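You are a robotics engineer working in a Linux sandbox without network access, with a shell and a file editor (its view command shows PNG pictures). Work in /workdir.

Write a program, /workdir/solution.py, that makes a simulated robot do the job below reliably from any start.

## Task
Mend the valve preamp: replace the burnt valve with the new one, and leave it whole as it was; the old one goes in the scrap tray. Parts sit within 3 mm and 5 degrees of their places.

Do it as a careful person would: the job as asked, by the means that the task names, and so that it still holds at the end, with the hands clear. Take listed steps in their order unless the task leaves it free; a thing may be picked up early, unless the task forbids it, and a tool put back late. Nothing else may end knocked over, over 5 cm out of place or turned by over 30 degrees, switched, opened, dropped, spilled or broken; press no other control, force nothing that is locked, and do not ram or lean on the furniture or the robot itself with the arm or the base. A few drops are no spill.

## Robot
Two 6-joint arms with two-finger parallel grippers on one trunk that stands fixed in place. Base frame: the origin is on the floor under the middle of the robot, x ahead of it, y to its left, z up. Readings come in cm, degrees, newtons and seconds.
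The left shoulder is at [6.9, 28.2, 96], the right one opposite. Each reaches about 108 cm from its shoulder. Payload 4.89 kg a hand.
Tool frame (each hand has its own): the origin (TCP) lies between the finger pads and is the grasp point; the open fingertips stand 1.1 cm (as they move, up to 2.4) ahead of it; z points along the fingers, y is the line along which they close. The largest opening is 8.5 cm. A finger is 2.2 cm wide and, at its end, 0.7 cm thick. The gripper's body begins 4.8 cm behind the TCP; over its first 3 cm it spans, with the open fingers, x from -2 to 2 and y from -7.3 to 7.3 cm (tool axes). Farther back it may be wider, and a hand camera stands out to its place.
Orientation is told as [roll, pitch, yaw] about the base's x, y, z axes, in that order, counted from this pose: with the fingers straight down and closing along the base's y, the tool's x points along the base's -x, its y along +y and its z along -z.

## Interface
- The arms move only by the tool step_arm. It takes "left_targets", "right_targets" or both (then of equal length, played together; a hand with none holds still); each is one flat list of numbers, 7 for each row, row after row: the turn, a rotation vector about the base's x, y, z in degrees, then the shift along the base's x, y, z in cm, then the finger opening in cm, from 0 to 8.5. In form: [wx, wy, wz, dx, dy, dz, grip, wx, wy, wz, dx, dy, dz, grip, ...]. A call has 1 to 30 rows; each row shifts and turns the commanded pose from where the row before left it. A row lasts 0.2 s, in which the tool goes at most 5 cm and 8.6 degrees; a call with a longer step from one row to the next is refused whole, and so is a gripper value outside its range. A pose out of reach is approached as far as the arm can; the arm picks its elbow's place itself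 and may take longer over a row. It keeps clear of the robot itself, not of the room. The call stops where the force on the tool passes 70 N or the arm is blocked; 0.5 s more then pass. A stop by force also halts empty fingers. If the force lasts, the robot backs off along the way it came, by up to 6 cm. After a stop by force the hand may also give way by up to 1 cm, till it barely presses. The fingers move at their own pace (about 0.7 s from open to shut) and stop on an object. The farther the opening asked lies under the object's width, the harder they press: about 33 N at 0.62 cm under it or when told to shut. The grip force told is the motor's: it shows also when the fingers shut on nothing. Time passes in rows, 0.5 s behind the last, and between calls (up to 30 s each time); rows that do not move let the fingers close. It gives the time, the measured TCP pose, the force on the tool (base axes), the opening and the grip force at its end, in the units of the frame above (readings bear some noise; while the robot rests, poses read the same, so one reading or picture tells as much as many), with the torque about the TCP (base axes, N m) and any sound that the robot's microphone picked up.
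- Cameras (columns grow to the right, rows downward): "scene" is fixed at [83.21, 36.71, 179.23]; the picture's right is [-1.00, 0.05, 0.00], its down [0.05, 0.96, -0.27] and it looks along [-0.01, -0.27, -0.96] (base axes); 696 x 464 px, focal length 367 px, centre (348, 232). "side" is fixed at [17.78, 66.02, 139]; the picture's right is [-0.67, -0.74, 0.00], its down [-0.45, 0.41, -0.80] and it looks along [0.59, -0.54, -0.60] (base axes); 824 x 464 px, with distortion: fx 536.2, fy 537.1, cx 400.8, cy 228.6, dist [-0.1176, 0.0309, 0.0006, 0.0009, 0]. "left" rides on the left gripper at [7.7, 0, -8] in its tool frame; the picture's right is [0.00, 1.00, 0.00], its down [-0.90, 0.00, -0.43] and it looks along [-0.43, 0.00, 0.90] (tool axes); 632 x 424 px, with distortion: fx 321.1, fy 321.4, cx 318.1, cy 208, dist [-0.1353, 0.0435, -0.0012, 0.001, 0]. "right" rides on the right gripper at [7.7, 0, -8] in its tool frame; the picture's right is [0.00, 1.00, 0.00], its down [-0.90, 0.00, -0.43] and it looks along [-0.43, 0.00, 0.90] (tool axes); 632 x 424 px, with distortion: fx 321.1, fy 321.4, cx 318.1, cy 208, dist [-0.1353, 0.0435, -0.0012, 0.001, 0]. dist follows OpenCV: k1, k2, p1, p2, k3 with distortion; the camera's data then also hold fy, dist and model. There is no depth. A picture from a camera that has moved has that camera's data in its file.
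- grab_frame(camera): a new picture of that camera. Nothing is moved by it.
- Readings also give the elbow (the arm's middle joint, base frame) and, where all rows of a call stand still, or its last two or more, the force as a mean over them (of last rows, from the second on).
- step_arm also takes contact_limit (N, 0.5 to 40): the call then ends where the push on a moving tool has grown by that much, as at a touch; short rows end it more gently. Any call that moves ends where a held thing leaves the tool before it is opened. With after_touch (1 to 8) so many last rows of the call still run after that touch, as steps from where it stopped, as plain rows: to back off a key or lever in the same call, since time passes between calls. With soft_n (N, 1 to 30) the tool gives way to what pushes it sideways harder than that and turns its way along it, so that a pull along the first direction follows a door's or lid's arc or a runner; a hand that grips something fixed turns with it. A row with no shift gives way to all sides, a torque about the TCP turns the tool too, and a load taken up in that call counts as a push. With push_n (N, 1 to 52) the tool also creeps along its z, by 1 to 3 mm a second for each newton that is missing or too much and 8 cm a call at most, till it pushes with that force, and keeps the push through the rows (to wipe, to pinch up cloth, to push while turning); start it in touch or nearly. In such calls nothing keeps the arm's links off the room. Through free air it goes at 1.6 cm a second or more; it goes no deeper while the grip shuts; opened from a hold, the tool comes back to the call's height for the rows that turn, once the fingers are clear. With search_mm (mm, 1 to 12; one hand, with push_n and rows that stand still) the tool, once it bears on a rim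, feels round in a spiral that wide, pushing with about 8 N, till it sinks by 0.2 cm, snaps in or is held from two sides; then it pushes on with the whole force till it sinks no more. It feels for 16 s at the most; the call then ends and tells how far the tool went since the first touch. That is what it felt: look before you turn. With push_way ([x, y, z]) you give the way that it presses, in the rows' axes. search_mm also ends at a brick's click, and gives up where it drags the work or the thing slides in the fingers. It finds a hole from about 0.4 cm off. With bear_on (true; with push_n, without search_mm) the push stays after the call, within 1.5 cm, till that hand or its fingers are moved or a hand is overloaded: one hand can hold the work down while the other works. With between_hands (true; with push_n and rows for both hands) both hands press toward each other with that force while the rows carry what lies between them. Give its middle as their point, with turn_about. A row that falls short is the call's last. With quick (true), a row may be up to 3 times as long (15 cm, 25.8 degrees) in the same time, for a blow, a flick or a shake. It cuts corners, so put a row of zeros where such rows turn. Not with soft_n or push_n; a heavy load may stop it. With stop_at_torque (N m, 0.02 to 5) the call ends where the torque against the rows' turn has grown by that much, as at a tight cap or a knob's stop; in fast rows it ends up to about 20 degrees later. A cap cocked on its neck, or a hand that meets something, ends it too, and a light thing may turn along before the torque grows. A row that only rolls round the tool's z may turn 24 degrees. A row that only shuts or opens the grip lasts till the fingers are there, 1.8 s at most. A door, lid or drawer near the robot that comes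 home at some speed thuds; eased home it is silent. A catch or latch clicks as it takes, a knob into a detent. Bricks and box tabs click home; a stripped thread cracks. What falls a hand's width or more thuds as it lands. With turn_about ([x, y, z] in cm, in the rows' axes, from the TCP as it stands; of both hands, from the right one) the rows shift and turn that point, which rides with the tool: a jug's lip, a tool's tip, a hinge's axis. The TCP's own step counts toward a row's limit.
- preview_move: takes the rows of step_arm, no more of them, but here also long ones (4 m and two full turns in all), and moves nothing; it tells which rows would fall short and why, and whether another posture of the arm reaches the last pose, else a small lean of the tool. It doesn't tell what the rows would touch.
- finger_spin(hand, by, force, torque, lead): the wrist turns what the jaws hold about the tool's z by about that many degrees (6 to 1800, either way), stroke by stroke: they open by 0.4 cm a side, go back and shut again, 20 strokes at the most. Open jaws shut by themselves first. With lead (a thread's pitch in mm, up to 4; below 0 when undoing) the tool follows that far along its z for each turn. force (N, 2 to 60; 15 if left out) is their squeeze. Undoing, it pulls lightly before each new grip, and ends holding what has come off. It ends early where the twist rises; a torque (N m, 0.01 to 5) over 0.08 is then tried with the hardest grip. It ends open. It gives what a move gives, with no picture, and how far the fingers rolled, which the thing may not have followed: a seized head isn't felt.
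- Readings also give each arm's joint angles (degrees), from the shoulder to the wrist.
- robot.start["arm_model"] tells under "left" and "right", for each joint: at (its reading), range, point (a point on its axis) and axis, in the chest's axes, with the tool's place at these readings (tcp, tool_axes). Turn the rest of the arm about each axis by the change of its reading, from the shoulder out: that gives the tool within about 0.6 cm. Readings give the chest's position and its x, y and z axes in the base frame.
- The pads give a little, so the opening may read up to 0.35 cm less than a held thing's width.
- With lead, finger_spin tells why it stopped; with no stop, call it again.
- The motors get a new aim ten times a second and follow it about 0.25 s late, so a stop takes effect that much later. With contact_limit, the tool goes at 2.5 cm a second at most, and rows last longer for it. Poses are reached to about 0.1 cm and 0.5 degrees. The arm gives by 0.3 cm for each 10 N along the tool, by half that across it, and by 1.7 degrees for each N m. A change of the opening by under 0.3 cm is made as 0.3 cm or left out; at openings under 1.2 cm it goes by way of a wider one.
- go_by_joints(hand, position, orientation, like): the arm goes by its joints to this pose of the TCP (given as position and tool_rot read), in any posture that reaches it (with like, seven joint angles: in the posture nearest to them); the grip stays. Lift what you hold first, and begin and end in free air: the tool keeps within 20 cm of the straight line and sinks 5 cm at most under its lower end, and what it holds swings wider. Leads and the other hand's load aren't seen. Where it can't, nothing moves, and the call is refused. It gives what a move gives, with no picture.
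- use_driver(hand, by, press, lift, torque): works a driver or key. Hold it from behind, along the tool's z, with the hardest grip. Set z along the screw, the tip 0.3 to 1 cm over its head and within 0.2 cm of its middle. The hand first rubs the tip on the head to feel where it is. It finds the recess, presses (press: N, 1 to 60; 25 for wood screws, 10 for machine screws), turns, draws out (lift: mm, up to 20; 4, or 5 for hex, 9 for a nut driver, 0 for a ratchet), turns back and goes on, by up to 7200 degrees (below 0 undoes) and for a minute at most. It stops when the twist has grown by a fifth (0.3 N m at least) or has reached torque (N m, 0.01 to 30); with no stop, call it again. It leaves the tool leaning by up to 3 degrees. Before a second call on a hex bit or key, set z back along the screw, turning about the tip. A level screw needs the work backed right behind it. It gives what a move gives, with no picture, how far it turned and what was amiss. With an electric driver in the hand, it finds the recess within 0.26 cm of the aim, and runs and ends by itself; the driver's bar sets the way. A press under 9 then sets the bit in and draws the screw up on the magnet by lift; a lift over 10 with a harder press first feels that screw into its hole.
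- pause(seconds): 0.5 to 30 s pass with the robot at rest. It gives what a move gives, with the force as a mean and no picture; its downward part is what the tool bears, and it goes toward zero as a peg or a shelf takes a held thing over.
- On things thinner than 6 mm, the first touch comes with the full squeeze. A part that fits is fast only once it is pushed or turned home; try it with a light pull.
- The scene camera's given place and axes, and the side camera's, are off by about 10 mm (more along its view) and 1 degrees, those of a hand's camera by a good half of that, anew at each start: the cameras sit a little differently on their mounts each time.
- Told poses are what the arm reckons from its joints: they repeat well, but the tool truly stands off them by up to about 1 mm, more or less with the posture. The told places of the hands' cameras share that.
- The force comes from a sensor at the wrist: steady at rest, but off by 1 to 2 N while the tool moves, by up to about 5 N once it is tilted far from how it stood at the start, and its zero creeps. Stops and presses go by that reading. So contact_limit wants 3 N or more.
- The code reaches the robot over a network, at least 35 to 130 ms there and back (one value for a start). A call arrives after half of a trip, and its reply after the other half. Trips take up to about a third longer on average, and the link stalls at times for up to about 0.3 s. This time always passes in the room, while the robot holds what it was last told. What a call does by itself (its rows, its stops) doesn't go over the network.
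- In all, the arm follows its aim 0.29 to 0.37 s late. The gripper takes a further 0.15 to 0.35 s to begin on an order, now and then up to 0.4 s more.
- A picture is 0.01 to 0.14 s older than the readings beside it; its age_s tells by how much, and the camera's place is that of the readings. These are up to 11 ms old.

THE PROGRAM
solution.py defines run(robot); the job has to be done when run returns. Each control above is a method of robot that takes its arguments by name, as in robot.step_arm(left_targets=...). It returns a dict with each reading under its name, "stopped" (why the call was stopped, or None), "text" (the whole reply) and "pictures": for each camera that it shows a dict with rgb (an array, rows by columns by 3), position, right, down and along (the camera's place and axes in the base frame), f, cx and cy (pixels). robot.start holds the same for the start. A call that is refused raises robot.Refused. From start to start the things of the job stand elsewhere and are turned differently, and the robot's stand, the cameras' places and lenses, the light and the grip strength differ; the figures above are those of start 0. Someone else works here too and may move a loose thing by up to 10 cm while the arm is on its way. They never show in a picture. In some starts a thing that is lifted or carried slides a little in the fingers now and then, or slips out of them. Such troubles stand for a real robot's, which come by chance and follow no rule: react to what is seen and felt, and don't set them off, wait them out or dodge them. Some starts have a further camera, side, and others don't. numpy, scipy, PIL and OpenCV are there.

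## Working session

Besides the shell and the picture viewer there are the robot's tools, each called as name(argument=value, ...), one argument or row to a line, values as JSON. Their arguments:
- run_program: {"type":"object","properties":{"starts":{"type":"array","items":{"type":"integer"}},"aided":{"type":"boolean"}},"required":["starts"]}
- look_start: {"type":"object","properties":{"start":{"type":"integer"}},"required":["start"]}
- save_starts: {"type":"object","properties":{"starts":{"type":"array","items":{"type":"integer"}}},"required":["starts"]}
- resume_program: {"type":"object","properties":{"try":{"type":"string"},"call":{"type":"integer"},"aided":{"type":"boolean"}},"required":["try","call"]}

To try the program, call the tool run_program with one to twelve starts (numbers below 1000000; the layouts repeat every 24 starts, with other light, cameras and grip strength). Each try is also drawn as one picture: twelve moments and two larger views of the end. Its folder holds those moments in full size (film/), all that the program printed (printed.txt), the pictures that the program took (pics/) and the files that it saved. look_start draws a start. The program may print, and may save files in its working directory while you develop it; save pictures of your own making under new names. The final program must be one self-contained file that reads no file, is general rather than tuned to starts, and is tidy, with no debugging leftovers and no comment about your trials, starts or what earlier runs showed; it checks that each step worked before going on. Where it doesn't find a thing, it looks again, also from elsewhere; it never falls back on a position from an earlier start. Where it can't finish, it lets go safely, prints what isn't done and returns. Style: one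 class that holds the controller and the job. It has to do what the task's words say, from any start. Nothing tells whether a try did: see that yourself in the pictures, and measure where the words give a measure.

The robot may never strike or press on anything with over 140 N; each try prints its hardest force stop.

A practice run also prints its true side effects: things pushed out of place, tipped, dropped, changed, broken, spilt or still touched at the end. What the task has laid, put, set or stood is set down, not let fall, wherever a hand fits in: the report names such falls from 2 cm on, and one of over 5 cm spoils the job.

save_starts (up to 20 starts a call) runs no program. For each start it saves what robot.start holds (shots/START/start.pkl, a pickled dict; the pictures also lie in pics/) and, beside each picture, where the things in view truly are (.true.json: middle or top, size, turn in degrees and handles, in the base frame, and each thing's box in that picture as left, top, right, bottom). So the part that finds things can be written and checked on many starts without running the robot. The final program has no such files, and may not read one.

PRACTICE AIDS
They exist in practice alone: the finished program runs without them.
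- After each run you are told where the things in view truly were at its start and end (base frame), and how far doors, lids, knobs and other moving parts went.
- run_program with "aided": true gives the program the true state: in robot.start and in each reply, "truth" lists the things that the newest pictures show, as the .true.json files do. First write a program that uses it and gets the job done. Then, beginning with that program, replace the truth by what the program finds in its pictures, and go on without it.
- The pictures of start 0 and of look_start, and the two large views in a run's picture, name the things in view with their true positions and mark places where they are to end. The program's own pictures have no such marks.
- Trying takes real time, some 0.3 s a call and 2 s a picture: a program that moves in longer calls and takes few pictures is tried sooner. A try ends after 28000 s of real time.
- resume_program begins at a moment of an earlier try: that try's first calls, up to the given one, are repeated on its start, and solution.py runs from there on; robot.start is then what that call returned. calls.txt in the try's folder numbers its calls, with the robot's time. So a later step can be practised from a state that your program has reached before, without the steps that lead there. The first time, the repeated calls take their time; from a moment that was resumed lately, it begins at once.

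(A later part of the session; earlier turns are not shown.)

```bash
cd /workdir && ls && wc -l src/*.py
```

```text
base.py
dev.py
dev1.py
e1.py
e2.py
e3.py
e4.py
e5.py
e6.py
ed.py
ex.py
mapv.py
mont.py
off.py
pics
py
runs
shots
show.py
sm.py
sm2.py
solution.py
src
src_ok1
src_ok2
src_ok3
src_ok4
start0
t
tab.py
v
vm.py
  280 src/00_head.py
  252 src/10_arm.py
  111 src/20_cam.py
  138 src/25_fit.py
   98 src/30_survey.py
   94 src/35_map.py
  189 src/40_find.py
  140 src/50_plan.py
  289 src/60_hand.py
 1591 total
```

```bash
cd /workdir && cat src/00_head.py src/10_arm.py src/20_cam.py
```

```text
"""Mend the valve preamp: take off cage and shield, swap the burnt valve, put both back.

Lengths are in cm, angles in degrees, poses are 4 x 4 matrices in the base frame.
A part's own frame has its origin in the middle of its foot and its z toward its top.
"""
from contextlib import suppress
from itertools import compress, product
from types import SimpleNamespace

import cv2
import numpy as np
from scipy import ndimage
from scipy.optimize import least_squares
from scipy.spatial.transform import Rotation

HANDS = ("left", "right")
X, Y, Z = np.eye(3)
TOOL_DOWN = np.diag([-1.0, 1.0, -1.0])
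OPEN = 8.5
JOINT_STEP = np.array([2.2, 2.2, 4, 7, 7, 7.5])     # about one row's worth of each joint
TRUNK_ROOM = 24.0           # how far the wrist keeps from the robot's own middle
HOVER = 6.0                 # how far over a grasp the hand stops to look
PUT_HOVER = 4.0             # the same over a place on the desk or in the tray
TRIES = 8
HARDEST_PUSH = 36.0
CLEARLY_BETTER = 0.09       # by how much an outline at an unlikely pose has to outscore a likely one

USUAL_DESK_HEIGHT = 71.0    # only a first guess: the height is measured
MAP_REACH, MAP_STEP = 63.0, 0.3
MAP_LEVELS = np.array([0.3, 0.7, 1.1, 1.5, 2, 2.6, 3.3, 4.2, 5.3, 6.6, 8, 10, 12, 14, 16, 18, 21])
TALLEST = MAP_LEVELS[-1]    # what has not been seen counts as this high

# The preamp's frame lies on the desk under its middle; x runs from its front to its back.
DECK = np.array([13.9, 21.9, 4.8])
SOCKETS = np.array([[-3.0, y, DECK[2]] for y in (-4.8, 0.0, 4.8)])
SOCKET_RADIUS, SOCKET_HEIGHT = 1.15, 0.9
SOCKET_DEPTH = 0.55         # how far the pins drop in before they have to be pushed
VALVE_SEAT = 0.2            # height of a seated valve's pin tips over the deck
CAGE = np.array([5.2, 17.4, 7.8])
CAGE_BARS = np.arange(-7.8, 6.7, 1.2)
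SHIELD = np.array([2.9, 2.9, 6.6])
SHIELD_BORE = 0.81
VALVE = np.array([2.1, 2.1, 6.0])
TRAY = np.array([9.0, 11.0, 2.6])
TRAY_FLOOR = 0.4


def unit(v):
    v = np.asarray(v, float)
    return v / np.maximum(np.linalg.norm(v, axis=-1, keepdims=True), 1e-9)


def turn(axis, degrees):
    """Rotation matrices about an axis."""
    return Rotation.from_rotvec(unit(axis) * np.radians(degrees)[..., None]).as_matrix()


def frame(position=(0, 0, 0), axes=np.eye(3)):
    position, axes = np.asarray(position, float), np.asarray(axes, float)
    pose = np.zeros(np.broadcast_shapes(position.shape[:-1], axes.shape[:-2]) + (4, 4))
    pose[..., :3, :3], pose[..., :3, 3], pose[..., 3, 3] = axes, position, 1
    return pose


def carry(pose, points):
    """Points of a frame (or of several frames), told in the frame around it."""
    return np.asarray(points, float) @ np.swapaxes(pose[..., :3, :3], -1, -2) + (
        pose[..., None, :3, 3] if pose.ndim > 2 else pose[:3, 3])


CAMERA = frame((7.71, 0, -8.07), turn(Y, -25.5) @ turn(Z, 90))    # a hand's camera in its tool frame


def shifted(pose, shift):
    return frame(shift) @ pose


def nudged(pose, change):
    """The pose after a small shift and turn in its own axes."""
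    return pose @ frame(change[:3], Rotation.from_rotvec(change[3:], degrees=True).as_matrix())


def heading(v):
    return np.degrees(np.arctan2(v[..., 1], v[..., 0]))


def is_lying(pose):
    return abs(pose[2, 2]) < 0.7


def outline_at(thing, pose, eye):
    """The outline that a thing shows at a pose: of a tipped cage, only the faces that look toward the eye."""
    outline = thing.lying_outline if is_lying(pose) else thing.outline
    if thing.round or not is_lying(pose):
        return outline
    toward = outline[:, 6:9] @ pose[:3, :3].T @ unit(eye[:3, 3] - carry(pose, thing.size[2] / 2 * Z))
    return outline[toward >= min(0.3, toward.max())]


def angle_between(a, b):
    return np.degrees(np.arccos(np.clip(np.sum(unit(a) * unit(b), axis=-1), -1, 1)))


def box(pose, size, middle=None):
    """A box that stands on the pose's origin, unless its middle is given."""
    middle = (0, 0, size[2] / 2) if middle is None else middle
    return SimpleNamespace(pose=pose @ frame(middle), half=np.array(size) / 2, round=False)


def cylinder(pose, radius, length):
    return SimpleNamespace(pose=pose @ frame((0, 0, length / 2)),
                           half=np.array([radius, radius, length / 2]), round=True)


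def distance_to(solid, points):
    """Signed distance of points from a box or cylinder."""
    x, y, z = np.moveaxis(np.abs((points - solid.pose[:3, 3]) @ solid.pose[:3, :3]), -1, 0)
    if solid.round:
        gaps = np.hypot(x, y) - solid.half[0], z - solid.half[2]
    else:
        gaps = x - solid.half[0], y - solid.half[1], z - solid.half[2]
    return np.sqrt(sum(np.maximum(g, 0) ** 2 for g in gaps)) + np.minimum(np.maximum.reduce(gaps), 0)


def hides(solid, points, eye, margin=-0.2):
    """Whether a solid, taken as a box with a margin, stands between points and an eye."""
    start, end = ((at - solid.pose[:3, 3]) @ solid.pose[:3, :3] for at in (points, eye))
    near, far = ((side * (solid.half + margin) - start) / (end - start + 1e-9) for side in (-1, 1))
    return np.maximum(np.minimum(near, far).max(axis=-1), 0) < np.maximum(near, far).min(axis=-1)


def facing(poses, point):
    """Poses of a round thing, spun about its axis till x looks toward a point."""
    axis = poses[..., :3, 2]
    side = unit(np.cross(axis, point - poses[..., :3, 3]))
    return frame(poses[..., :3, 3], np.stack([np.cross(side, axis), side, axis], -1))


# An outline has a row for each of its points: place, direction, outward, and the radius by which
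# a rounded edge bulges from that place.

def edge(a, b, outward=Z, rounding=0.0, step=0.4):
    a, b = np.asarray(a, float), np.asarray(b, float)
    count = max(2, int(np.linalg.norm(b - a) / step))
    return np.array([[*(a + (i + 0.5) / count * (b - a)), *unit(b - a), *outward, rounding] for i in range(count)])


def arc(middle, radius, count, span=360):
    """A level circle, or the part of it that faces +x."""
    spokes = turn(Z, ((np.arange(count) + 0.5) / count - 0.5) * span) @ X
    return np.hstack([middle + radius * spokes, np.cross(Z, spokes), spokes, np.zeros((count, 1))])


def rectangle(middle, size, rounding=0.0, step=0.4):
    """The edges round the top of a box, without its corners."""
    half = np.array([size[0] / 2 - rounding, size[1] / 2 - rounding, 0])
    corners = [middle + half * (x, y, 0) - rounding * Z for x, y in ((1, 1), (-1, 1), (-1, -1), (1, -1))]
    return np.vstack([edge(a + 0.08 * (b - a), b - 0.08 * (b - a), unit(np.cross(b - a, Z)) + Z, rounding, step)
                      for a, b in zip(corners, corners[1:] + corners[:1])])


def flanks(low, high, radius, step):
    """The two sides of a cylinder that is seen from +x."""
    return np.vstack([edge(low * Z, high * Z, side * Y, radius, step) for side in (-1, 1)])


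def dome(height, radius):
    spokes = turn(X, np.linspace(-100, 100, 11)) @ Z
    return np.hstack([np.tile(height * Z, (11, 1)), np.cross(X, spokes), spokes, np.full((11, 1), radius)])


def clear_valve_outline():
    """Pins, two mica discs with the plate between them, and the silvered dome."""
    return np.vstack([flanks(0.15, 1.3, 0.58, 0.28), arc(1.78 * Z, 0.88, 9, 190), flanks(2.2, 3.3, 0.62, 0.36),
                      arc(3.85 * Z, 0.88, 9, 190), arc(4.41 * Z, 0.97, 7, 150), dome(4.79, 1.02)])


def burnt_valve_outline():
    """Pins, and glass too dark to see through."""
    pins = [edge((0.4, y, 0.1), (0.4, y, 0.6), step=0.18) for y in (-0.59, -0.09, 0.09, 0.59)]
    return np.vstack(pins + [arc(0.76 * Z, 0.92, 7, 170), flanks(0.9, 4.4, 0.96, 0.45), arc(4.37 * Z, 0.96, 5, 140),
                             dome(4.75, 0.98)])


def shield_outline():
    top, radius = SHIELD[2] * Z, SHIELD[0] / 2
    return np.vstack([arc(top, radius, 18), arc(top, SHIELD_BORE, 16), flanks(0.3, 6.3, radius, 0.9),
                      arc(0 * Z, radius, 8, 170)])


def lying_shield_outline():
    """Seen from its side, the ring at its top would match any straight edge, so little of it is used."""
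    top, radius = SHIELD[2] * Z, SHIELD[0] / 2
    return np.vstack([arc(top, radius, 7, 150), arc(top, SHIELD_BORE, 6), flanks(0.2, 6.4, radius, 0.44),
                      arc(0 * Z, radius, 7, 150)])


def cage_outline():
    """The frame and bars of the top, and the upright corners."""
    x, y, top = CAGE * (0.5, 0.5, 1) - (0.01, 0.02, 0.07)
    bars = np.concatenate([CAGE_BARS - 0.15, CAGE_BARS + 0.15])
    return np.vstack([rectangle(top * Z, (2 * (x - inset), 2 * (y - inset)), step=0.9) for inset in (0, 0.26)]
                     + [edge((0.5 - x, at, top), (x - 0.5, at, top), step=1.3) for at in bars]
                     + [edge((i * x, j * y, 0.5), (i * x, j * y, top - 0.5), step=1.3)
                        for i, j in product((-1, 1), repeat=2)])


def lying_cage_outline():
    """Each face with its own edges: top and sides with their rails and bars, and the end plates."""
    x, y, top = CAGE * (0.5, 0.5, 1) - (0.01, 0.02, 0.03)
    bars = np.concatenate([CAGE_BARS - 0.15, CAGE_BARS + 0.15, (-y, y)])
    edges = [edge((0.5 - x, at, top), (x - 0.5, at, top), Z, step=2) for at in bars]
    for side in (-1, 1):
        edges += [edge((side * x, at, 1.6), (side * x, at, 6.8), side * X, step=1.7) for at in bars]
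        edges += [edge((side * x, -y, at), (side * x, y, at), side * X, step=0.9) for at in (0, 1.4, 7.0, top)]
        edges += [edge((side * at, -y, top), (side * at, y, top), Z, step=1.2) for at in (x, x - 0.26)]
        edges += [edge((-x, side * y, at), (x, side * y, at), side * Y, step=0.9) for at in (0, top)]
        edges += [edge((at, side * y, 0), (at, side * y, top), side * Y, step=0.9) for at in (-x, x)]
    return np.vstack(edges)


def tray_outline():
    return np.vstack([rectangle(TRAY[2] * Z, TRAY - inset, step=0.7) for inset in (0.1, 0.7)])


def preamp_outline(shielded):
    """The edges that show sharply from all sides: deck, panel, shields, choke and capacitor."""
    return np.vstack([rectangle(DECK[2] * Z, DECK, 0.1), edge((-7, -10, 0.67), (-7, 10, 0.67), step=0.7),
                      rectangle((4.65, -2.04, 8.29), (3.15, 3.84)), arc((4.56, -7.81, 9.32), 1.28, 24)]
                     + [arc(socket + SHIELD[2] * Z, radius, 24)
                        for socket, radius in product(shielded, (1.47, SHIELD_BORE))])


def preamp_solids(pose, opened=None):
    """The chassis and what stays on it: all shields, but for that of an opened socket."""
    deck, bare, shielded = pose @ frame(DECK[2] * Z), (SOCKET_RADIUS, SOCKET_HEIGHT), (SHIELD[0] / 2, SHIELD[2])
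    return ([box(pose, DECK), box(deck @ frame((4.5, 5.5, 0)), (3.7, 6.1, 5.0)),
             box(deck @ frame((4.65, -2.04, 0)), (3.2, 3.9, 3.5)), cylinder(deck @ frame((4.56, -7.81, 0)), 1.3, 4.55)]
            + [box(deck @ frame((-3, y, 0)), (4.5, 0.7, 1.3)) for y in (-7.9, 7.9)]
            + [cylinder(pose @ frame(at), *(bare if i == opened else shielded)) for i, at in enumerate(SOCKETS)])


class ValveJob:
    """The controller of both arms and the job that it does."""

    def __init__(self, robot):
        self.robot = robot
        self.reply = robot.start
        self.arms = {hand: self.measure_arm(hand) for hand in HANDS}
        self.opening = {hand: OPEN for hand in HANDS}
        self.mount = {camera: np.zeros(6) for camera in HANDS + ("scene",)}
        self.hold = None
        self.heard = ""
        self.failed = []
        self.views = []
        self.search_way = X
        self.desk = USUAL_DESK_HEIGHT
        self.amp = None
        self.socket = None
        self.fixed = []
        self.map = None
        self.cage = self.make_part("cage", CAGE, cage_outline(), lift=8.2, loose=0.3, press=4.3)
        self.shield = self.make_part("shield", SHIELD, shield_outline(), lift=7.8, loose=0.25, press=1.6, match=0.46)
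        self.burnt = self.make_part("burnt valve", VALVE, burnt_valve_outline(), lift=3.0, lies=True)
        self.new = self.make_part("new valve", VALVE, clear_valve_outline(), lift=2.5, loose=0.1, lies=True)
        self.tray = self.make_part("scrap tray", TRAY, tray_outline())
        self.cage.lying_outline, self.shield.lying_outline = lying_cage_outline(), lying_shield_outline()
        self.parts = self.cage, self.shield, self.burnt, self.new, self.tray

    @staticmethod
    def make_part(name, size, outline, lift=0.0, loose=0.0, press=0.0, lies=False, match=0.33):
        """A loose thing.

        lift: how far over its seat it is clear of all; loose: how high it rests there before it is pushed home;
        press: the opening with which the fingertips push on its top; lies: whether it is laid down, not stood;
        match: the least score of its outline in close views.
        Its pose is None while it is in a hand or lost, and then last tells where it was."""
        return SimpleNamespace(name=name, size=size, outline=outline, lying_outline=outline, round=size[0] == size[1],
                               lift=lift, loose=loose, press=press, lies=lies, match=match,
                               pose=None, last=None, seat=None, seated=False, askew=False)

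    # ------------------------------------------------------------------ kinematics

    def measure_arm(self, hand):
        """The link lengths and joint senses of one arm, from the robot's own model."""
        model = self.robot.start["arm_model"][hand]
        point, axis = np.array(model["point"]), np.array(model["axis"])
        across = axis[1]

        def in_plane(a, b):
            return np.linalg.norm(np.cross(point[b] - point[a], across))

        return SimpleNamespace(
            base=point[0] + self.robot.start["chest position"], sense=np.sign(axis[0][2]),
            upper=in_plane(1, 3), fore=in_plane(3, 4), side=(point[5] - point[0]) @ across,
            wrist=np.linalg.norm(np.cross(point[6] - point[5], axis[6])),
            tool=np.linalg.norm(np.cross(model["tcp"] - point[5], axis[5])))

    def joints_for(self, hand, poses):
        """Joint angles for tool poses, and how many degrees each stays inside the easy range."""
        arm = self.arms[hand]
        tool_x, tool_z = poses[..., :3, 0], poses[..., :3, 2]
        wrist = poses[..., :3, 3] - arm.tool * tool_z - arm.base
        radius = np.maximum(np.hypot(wrist[..., 0], wrist[..., 1]), 20)
        swing = np.radians(heading(wrist)) - np.arcsin(arm.side / radius)
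        out = np.stack([np.cos(swing), np.sin(swing), 0 * swing], -1)
        across = np.cross(Z, out)
        lean = np.arcsin(np.clip(np.sum(tool_z * across, -1), -1, 1))
        pitch = np.arctan2(-np.sum(tool_z * out, -1), -tool_z[..., 2])
        link = np.cos(pitch)[..., None] * out - np.sin(pitch)[..., None] * Z
        end = wrist - arm.wrist * link
        far, high = np.sum(end * out, -1), end[..., 2]
        stretch = (far ** 2 + high ** 2 - arm.upper ** 2 - arm.fore ** 2) / (2 * arm.upper * arm.fore)
        elbow = np.arccos(np.clip(stretch, -1, 1))
        shoulder = np.arctan2(far, high) - np.arctan2(arm.fore * np.sin(elbow),
< truncated lines 316-375 >
...uct((-0.7, 0.7), (-9.6, -11.3))]
        return np.vstack([finger, np.array(finger) * (1, -1, 1, 1), body])

    def arm_balls(self, hand, poses, opening, load=()):
        """Middles and radii of the balls that fill arm, hand and load at each of the tool poses."""
        balls = np.vstack([self.hand_balls(opening), *load])
        chain = self.arm_at(hand, self.joints_for(hand, poses)[0])[1]
        links = [chain[:, i] + share * (chain[:, i + 1] - chain[:, i])
                 for i, shares in enumerate(((0, 0.3, 0.5, 0.7, 0.85), (-0.25, 0, 0.5), (-0.2, 0, 0.5, 1)))
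                 for share in shares]
        return (np.concatenate([carry(poses, balls[:, :3]), np.stack(links, 1)], 1),
                np.concatenate([balls[:, 3], np.full(len(links), 5.2)]))

    @staticmethod
    def shape(part, pose=None):
        pose = part.pose if pose is None else pose
        return cylinder(pose, part.size[0] / 2, part.size[2]) if part.round else box(pose, part.size)

    def solids(self, without=()):
        """The shapes of the preamp and of the parts that stand or lie somewhere."""
        solids = list(self.fixed)
        for part in self.parts:
            if part.pose is None or any(part is other for other in without):
                continue
            if part is self.tray:
                solids += [box(part.pose @ frame(side * (TRAY / 2 - 0.25) * axis), np.where(axis, 0.5, TRAY))
                           for side, axis in product((-1, 1), (X, Y))] + [box(part.pose, (*TRAY[:2], TRAY_FLOOR))]
            else:
                solids.append(self.shape(part))
        return solids

    def gaps(self, points, without=()):
        """Distance of points from the nearest thing that stands on the desk."""
        return np.minimum.reduce([self.clutter_distance(points)]
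                                 + [distance_to(solid, points) for solid in self.solids(without)])

    def clearance(self, hand, poses, opening, without=(), load=()):
        """For each tool pose, the least gap between arm, hand or load and what is on the desk."""
        points, radii = self.arm_balls(hand, poses, opening, load)
        return np.minimum(self.gaps(points, without) - radii, 4 * (points[..., 2] - radii - self.desk)).min(axis=1)

    def between_arms(self, hand, poses):
        """For each tool pose, the gap to the other arm as it stands."""
        other = HANDS[hand == "left"]
        (ours, radii), (theirs, their_radii) = (self.arm_balls(name, at, OPEN)
                                                for name, at in ((hand, poses), (other, self.tool(other)[None])))
        apart = np.linalg.norm(ours[:, radii > 0.5, None] - theirs[0, their_radii > 0.5], axis=-1)
        return (apart - radii[radii > 0.5, None] - their_radii[their_radii > 0.5]).min(axis=(1, 2))

    @staticmethod
    def body(part):
        """Middles of balls of about a centimetre's radius that fill a part."""
        ticks = [np.linspace(1.05 - size / 2, size / 2 - 1.05, int(np.ceil(size / 2.1))) for size in part.size]
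        return np.array(list(product(*ticks))) + part.size[2] / 2 * Z

    def load(self, hand):
        """Balls in the tool frame that fill what the hand holds."""
        if self.hold is None or self.hold.hand != hand:
            return ()
        return [(*middle, 1.2) for middle in carry(np.linalg.inv(self.hold.pose), self.body(self.hold.part))]

    # ------------------------------------------------------------------ motion

    def take_in(self, reply):
        self.reply = reply
        self.heard += "".join(line for line in reply["text"].splitlines() if line.startswith("heard"))
        if self.hold is not None and self.width(self.hold.hand) < self.hold.width - 0.6:
            self.lose_hold()
            raise RuntimeError("it slipped out of the fingers")

    def send(self, hand, rows, **options):
        """Play rows of (turn, shift) with the hand's present opening; False if they were cut short."""
        for first in range(0, len(rows), 30):
            flat = [float(v) for row in rows[first:first + 30] for v in (*row, self.opening[hand])]
            self.take_in(self.robot.step_arm(**{hand + "_targets": flat}, **options))
            if self.reply["stopped"]:
                return False
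        return True

    def follow(self, hand, poses, pace=4.0, **options):
        """Move the tool through poses, in straight lines from each to the next."""
        rows, last = [], self.tool(hand)
        for pose in poses:
            twist = Rotation.from_matrix(pose[:3, :3] @ last[:3, :3].T).as_rotvec(degrees=True)
            shift = pose[:3, 3] - last[:3, 3]
            count = max(1, int(np.ceil(max(np.linalg.norm(twist) / 8.2, np.linalg.norm(shift) / pace))))
            rows += [np.concatenate([twist, shift]) / count] * count
            last = pose
        return self.send(hand, rows, **options)

    def set_opening(self, hand, opening):
        if opening != self.opening[hand]:
            self.opening[hand] = float(opening)
            self.send(hand, [np.zeros(6)])

    def rise(self, hand, height, pace=3.0):
        return self.follow(hand, [shifted(self.tool(hand), height * Z)], pace)

    def lower(self, hand, height, limit, way=Z):
        """Go down along a line to a height, or till something is met twice at the same place; the height reached."""
        for _ in range(6):
            before = self.tool(hand)
            goal = shifted(before, (height - before[2, 3]) * way / way[2])
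            free = self.follow(hand, [goal], pace=0.25, contact_limit=limit)
            if free and self.tool(hand)[2, 3] > height + 0.5:
                self.failed.append(before)
                raise RuntimeError(f"the {hand} arm does not reach so far down")
            if free or before[2, 3] - self.tool(hand)[2, 3] < 0.08:
                break
        return self.tool(hand)[2, 3]

    def leg(self, hand, start, end):
        """Tool poses from one set of joint angles to another, three for each row."""
        rows = int(np.ceil(np.linalg.norm((end - start) / JOINT_STEP)))
        return self.arm_at(hand, np.linspace(start, end, 1 + 3 * rows))[0]

    def climb(self, hand, pose, level):
        """Tool poses up to a level: straight up as far as the arm reaches, then on by the shoulder alone."""
        poses = shifted(pose, np.arange(0, max(level - pose[2, 3], 0) + 1, 1.2)[:, None] * Z)
        joints, room = self.joints_for(hand, poses)
        last = np.cumprod(room[1:] > 0).sum()
        beyond = self.leg(hand, joints[last], joints[last] - (0, len(poses) - 1 - last, 0, 0, 0, 0))
        return np.concatenate([poses[:last + 1], beyond[1:]])

    def route(self, hand, goal):
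        """Tool poses of a free way to the goal: up as far as need be, across evenly in the joints, and down.

        On the way across, the load has room to slide down in the fingers."""
        ends, width, load = (self.tool(hand), goal), self.width(hand), self.load(hand)
        for need, level in product((1.5, 0.5), np.arange(min(end[2, 3] for end in ends), self.desk + 52, 2.5)):
            up, down = (self.climb(hand, end, level) for end in ends)
            across = self.leg(hand, *self.joints_for(hand, np.stack([up[-1], down[-1]]))[0])
            sagging = shifted(across, -2 * Z * bool(load and len(across) > 4))
            *upright, over = (self.clearance(hand, poses, width, load=load)
                              for poses in (up, down, np.concatenate([across, sagging])))
            if (over.min() > need and all(gap.min() > min(need, gap[0] - 0.2) for gap in upright)
                    and self.between_arms(hand, across).min() > 3):
                return [*up[:0:-3][::-1], *across[3::3], *down[::-1][3:-1:3], goal]
        return None

    def travel(self, hand, goal):
        """Go to a pose in free air; the other arm stands aside first."""
        self.stand_aside(HANDS[hand == "left"])
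        self.go_round(hand, goal)

    def go_round(self, hand, goal):
        for _ in range(2):
            poses = self.route(hand, goal)
            if poses is None:
                raise RuntimeError(f"there is no free way for the {hand} arm")
            if self.follow(hand, poses):
                return
        raise RuntimeError(f"the {hand} arm was stopped on its way: {self.reply['stopped']}")

    def stand_aside(self, hand):
        rest = self.arm_at(hand, np.array([-22 * self.arms[hand].sense, 2, 90, 0, 0, 0], float))[0]
        if np.linalg.norm(rest[:3, 3] - self.tool(hand)[:3, 3]) > 2:
            self.go_round(hand, rest)

    # ------------------------------------------------------------------ pictures

    def snap(self, camera):
        self.take_in(self.robot.pause(seconds=0.6))
        picture = self.robot.grab_frame(camera=camera)["pictures"][camera]
        return self.view_of(camera, picture)

    def view_of(self, camera, picture):
        axes = np.stack([picture["right"], picture["down"], picture["along"]], -1)
        told = frame(picture["position"], Rotation.from_matrix(axes).as_matrix())
        return SimpleNamespace(
            camera=camera, rgb=np.asarray(picture["rgb"], np.float32), told=told,
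            focal=np.array([picture["f"], picture.get("fy", picture["f"])]),
            middle=np.array([picture["cx"], picture["cy"]]) - 0.5,
            dist=np.array(picture.get("dist", np.zeros(5)), float),
            tool=told @ np.linalg.inv(CAMERA) if camera in HANDS else None,
            opening=self.width(camera) if camera in HANDS else None)

    def eye(self, view):
        return nudged(view.told, self.mount[view.camera])

    def project(self, view, points, eye=None):
        """Pixels of points; those behind or far beside the camera land outside the picture."""
        eye = self.eye(view) if eye is None else eye
        local = (points - eye[:3, 3]) @ eye[:3, :3]
        x, y = np.moveaxis(np.clip(local[..., :2] / np.maximum(local[..., 2:], 1e-3), -2, 2), -1, 0)
        k1, k2, p1, p2, _ = view.dist
        r2 = x * x + y * y
        scale = 1 + k1 * r2 + k2 * r2 * r2
        return view.middle + view.focal * np.stack([x * scale + 2 * p1 * x * y + p2 * (r2 + 2 * x * x),
                                                    y * scale + 2 * p2 * x * y + p1 * (r2 + 2 * y * y)], -1)

    @staticmethod
    def sample(image, pixels):
        """An image's values at pixels of any shape; nothing (zero) outside it."""
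        flat = pixels.reshape(-1, 2).astype(np.float32)
        padded = np.resize(flat, (len(flat) // 512 + 1, 512, 2))
        values = cv2.remap(image, padded, None, cv2.INTER_LINEAR).reshape((-1,) + image.shape[2:])
        return values[:len(flat)].reshape(pixels.shape[:-1] + image.shape[2:])

    @staticmethod
    def ground(middle, reach, step, height):
        """A square grid of points at one height."""
        ticks = np.arange(-reach, reach + step / 2, step)
        return np.stack(np.meshgrid(middle[0] + ticks, middle[1] + ticks, [height], indexing="ij"), -1)[:, :, 0]

    def hidden(self, part, eyes, margin):
        """For each of some eyes, the share of a part that other things hide from it."""
        points, solids = carry(part.pose, part.outline[::6, :3]), self.solids([part])
        return np.any([hides(solid, points, eyes[:, None], margin) for solid in solids], axis=0).mean(axis=1)

    def viewpoint(self, hand, target, distance, sight, spin=None, part=None, unlike=None):
        """A free tool pose from which the camera sees the target, about along the line of sight.

        If it can, it sees a given part whole, and from another side than in the view unlike."""
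        leans = [np.eye(3)] + [turn(turn(Z, way) @ X, tilt) for tilt, way in
                               product(range(10, 70, 10), range(0, 360, 30))]
        axes = (np.array(leans)[:, None] @ turn(Z, np.arange(0, 360, 15)) @ TOOL_DOWN).reshape(-1, 3, 3)
        rays = axes @ unit([-0.36, 0, 0.93])
        poses = frame(target - distance * rays - axes @ CAMERA[:3, 3], axes)
        joints, room = self.joints_for(hand, poses)
        wish = self.joints_for(hand, self.tool(hand))[0][5] if spin is None else spin
        cost = (angle_between(rays, sight) + 0.15 * angle_between(axes[..., 2], -Z)
                + (0.06 if spin is None else 0.4) * np.abs(joints[:, 5] - wish))
        if part is not None:
            cost += 100 * self.hidden(part, target - distance * rays, 0.9)
        if unlike is not None:
            cost += 2 * np.maximum(25 - angle_between(rays, target - unlike.told[:3, 3]), 0)
        order = [i for i in np.argsort(cost) if room[i] > 3]
        for first in range(0, len(order), 50):
            batch = poses[order[first:first + 50]]
            free = self.clearance(hand, batch, OPEN, load=self.load(hand)) > 2
            if free.any():
                return batch[np.argmax(free)]
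        return None

    def look(self, hand, target, distance, sight=-Z, **wishes):
        for extra in (0, 4, 9, 15):
            pose = self.viewpoint(hand, np.asarray(target), distance + extra, sight, **wishes)
            if pose is not None:
                self.travel(hand, pose)
                if self.hold is None:
                    self.set_opening(hand, OPEN)
                return self.snap(hand)
        raise RuntimeError(f"the {hand} hand has no view of {np.round(target)}")

    # ------------------------------------------------------------------ finding the preamp

    def spot_preamp(self, view):
        """The preamp's rough pose from one picture, by its cool-coloured deck and three bright rings."""
        step, red, blue = 0.5, view.rgb[..., 0], view.rgb[..., 2]
        cool = np.clip((np.log((blue + 8) / (red + 8)) + 0.26) / 0.22, 0, 1)
        bright = np.log(view.rgb.mean(axis=2) + 8)
        deck_grid = self.ground((70, 0), 70, step, self.desk + DECK[2])
        deck = self.sample(cool, self.project(view, deck_grid))
        tops = self.sample(bright, self.project(view, deck_grid + SHIELD[2] * Z))
        tops = np.clip(tops - cv2.GaussianBlur(tops, (0, 0), 5), -0.5, 0.5)
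        patch, best = self.ground((0, 0), 17, step, 0)[..., :2], (-np.inf, None)
        for yaw in range(-180, 180, 4):
            local = patch @ turn(Z, yaw)[:2, :2]
            outside = np.max(np.abs(local) - DECK[:2] / 2, axis=-1)
            rim, around = (outside < 0) & (outside > -1.6), (outside > 1.5) & (outside < 4)
            apart = np.min(np.linalg.norm(local[:, :, None] - SOCKETS[:, :2], axis=-1), axis=-1)
            ring, between = (apart > 0.7) & (apart < 1.5), (apart > 1.9) & (apart < 2.7)
            score = (cv2.filter2D(deck, -1, rim / rim.sum() - around / around.sum())
                     + ndimage.maximum_filter(cv2.filter2D(tops, -1, ring / ring.sum() - between / between.sum()), 3))
            if score.max() > best[0]:
                cell = np.unravel_index(np.argmax(score), score.shape)
                best = score.max(), frame(deck_grid[cell] - DECK[2] * Z, turn(Z, yaw))
        return best
```

```bash
cd /workdir && sed -n 1,100p src/10_arm.py
```

```text
    # ------------------------------------------------------------------ kinematics

    def measure_arm(self, hand):
        """The link lengths and joint senses of one arm, from the robot's own model."""
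        model = self.robot.start["arm_model"][hand]
        point, axis = np.array(model["point"]), np.array(model["axis"])
        across = axis[1]

        def in_plane(a, b):
            return np.linalg.norm(np.cross(point[b] - point[a], across))

        return SimpleNamespace(
            base=point[0] + self.robot.start["chest position"], sense=np.sign(axis[0][2]),
            upper=in_plane(1, 3), fore=in_plane(3, 4), side=(point[5] - point[0]) @ across,
            wrist=np.linalg.norm(np.cross(point[6] - point[5], axis[6])),
            tool=np.linalg.norm(np.cross(model["tcp"] - point[5], axis[5])))

    def joints_for(self, hand, poses):
        """Joint angles for tool poses, and how many degrees each stays inside the easy range."""
        arm = self.arms[hand]
        tool_x, tool_z = poses[..., :3, 0], poses[..., :3, 2]
        wrist = poses[..., :3, 3] - arm.tool * tool_z - arm.base
        radius = np.maximum(np.hypot(wrist[..., 0], wrist[..., 1]), 20)
        swing = np.radians(heading(wrist)) - np.arcsin(arm.side / radius)
        out = np.stack([np.cos(swing), np.sin(swing), 0 * swing], -1)
        across = np.cross(Z, out)
        lean = np.arcsin(np.clip(np.sum(tool_z * across, -1), -1, 1))
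        pitch = np.arctan2(-np.sum(tool_z * out, -1), -tool_z[..., 2])
        link = np.cos(pitch)[..., None] * out - np.sin(pitch)[..., None] * Z
        end = wrist - arm.wrist * link
        far, high = np.sum(end * out, -1), end[..., 2]
        stretch = (far ** 2 + high ** 2 - arm.upper ** 2 - arm.fore ** 2) / (2 * arm.upper * arm.fore)
        elbow = np.arccos(np.clip(stretch, -1, 1))
        shoulder = np.arctan2(far, high) - np.arctan2(arm.fore * np.sin(elbow),
                                                      arm.upper + arm.fore * np.cos(elbow))
        spin = np.arctan2(np.sum(np.cross(-link, tool_x) * tool_z, -1), np.sum(-link * tool_x, -1))
        joints = np.degrees(np.stack([swing, shoulder, elbow, pitch, lean, spin], -1))
        bend = joints[..., 1] + joints[..., 2] - joints[..., 3]
        room = np.minimum.reduce([
            joints[..., 2] - 12, 150 - joints[..., 2], 100 - joints[..., 1], bend - 35, 225 - bend,
            72 - np.abs(joints[..., 4]), 171 - np.abs(joints[..., 5]),
            2 * (np.linalg.norm((end + arm.base)[..., :2], axis=-1) - TRUNK_ROOM)])
        return joints, room

    def arm_at(self, hand, joints):
        """The tool pose, and the points from elbow to wrist, for joint angles."""
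        arm = self.arms[hand]
        swing, shoulder, elbow, pitch, lean, spin = np.moveaxis(np.radians(joints)[..., None], -2, 0)
        out = np.cos(swing) * X + np.sin(swing) * Y
        across = np.cross(Z, out)

        def along(angle):
            return np.sin(angle) * out + np.cos(angle) * Z

        bend = arm.base + arm.upper * along(shoulder)
        end = bend + arm.fore * along(shoulder + elbow)
        link = along(pitch + np.pi / 2)
        wrist = end + arm.side * across + arm.wrist * link
        tool_z = np.sin(lean) * across - np.cos(lean) * along(pitch)
        tool_x = -np.cos(spin) * link - np.sin(spin) * np.cross(tool_z, link)
        pose = frame(wrist + arm.tool * tool_z, np.stack([tool_x, np.cross(tool_z, tool_x), tool_z], -1))
        return pose, np.stack([bend, end, end + arm.side * across, wrist], -2)

    def tool(self, hand):
        angles = Rotation.from_euler("xyz", self.reply[hand + "_tool_rot"], degrees=True)
        return frame(self.reply[hand + "_position"], angles.as_matrix() @ TOOL_DOWN)

    def force(self, hand):
        return np.array(self.reply[hand + "_wrist_force"], float)

    def width(self, hand):
        return self.reply[hand + "_width"]

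    # ------------------------------------------------------------------ clearance

    @staticmethod
    def fingertip(opening):
        """How far the fingertips stand ahead of the TCP: they swing on links."""
        return np.sqrt(5.749 ** 2 - (opening / 2 - 0.57) ** 2) - 3.33

    def hand_balls(self, opening):
        """Balls (x, y, z, radius) in the tool frame that fill the gripper and its camera."""
        tip, pad = self.fingertip(opening), opening / 2
        finger = [(x, pad + y, tip - 0.1 - back, 0.1) for x, y, back in
                  product((-1, 0, 1), (0.1, 0.6), (0, 0.9, 1.8, 2.7, 3.5))]
        finger += [(x, pad + 1.0, tip - back, 0.3) for x, back in product((-0.4, 0.4), (1.0, 2.0, 3.0))]
        finger += [(x, pad + 0.8, tip - 4.4, 0.8) for x in (-1.15, 0, 1.15)]
        for share, x in product((0, 0.33, 0.67, 1), (-0.8, 0.8)):
            knuckle = np.array([x, pad + 2.5, tip - 5.1, 0.8])
            finger.append(knuckle + share * (np.array([x, 6.2, tip - 10.0, 0.8]) - knuckle))
        body = [(0, y, z, 2.0) for y, z in ((-1, -6.8), (1, -6.8), (-2.6, -8.5), (2.6, -8.5))]
        body += [(0, 0, z, 4.1) for z in (-12.6, -16, -20)]
        body += [(8.2, y, -10, 2.2) for y in (-0.8, 0.8)] + [(5.5, 0, -11.8, 1.2)]
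        body += [(-4.2, y, z, 1.6) for y, z in product((-0.7, 0.7), (-9.6, -11.3))]
        return np.vstack([finger, np.array(finger) * (1, -1, 1, 1), body])

    def arm_balls(self, hand, poses, opening, load=()):
        """Middles and radii of the balls that fill arm, hand and load at each of the tool poses."""
        balls = np.vstack([self.hand_balls(opening), *load])
```

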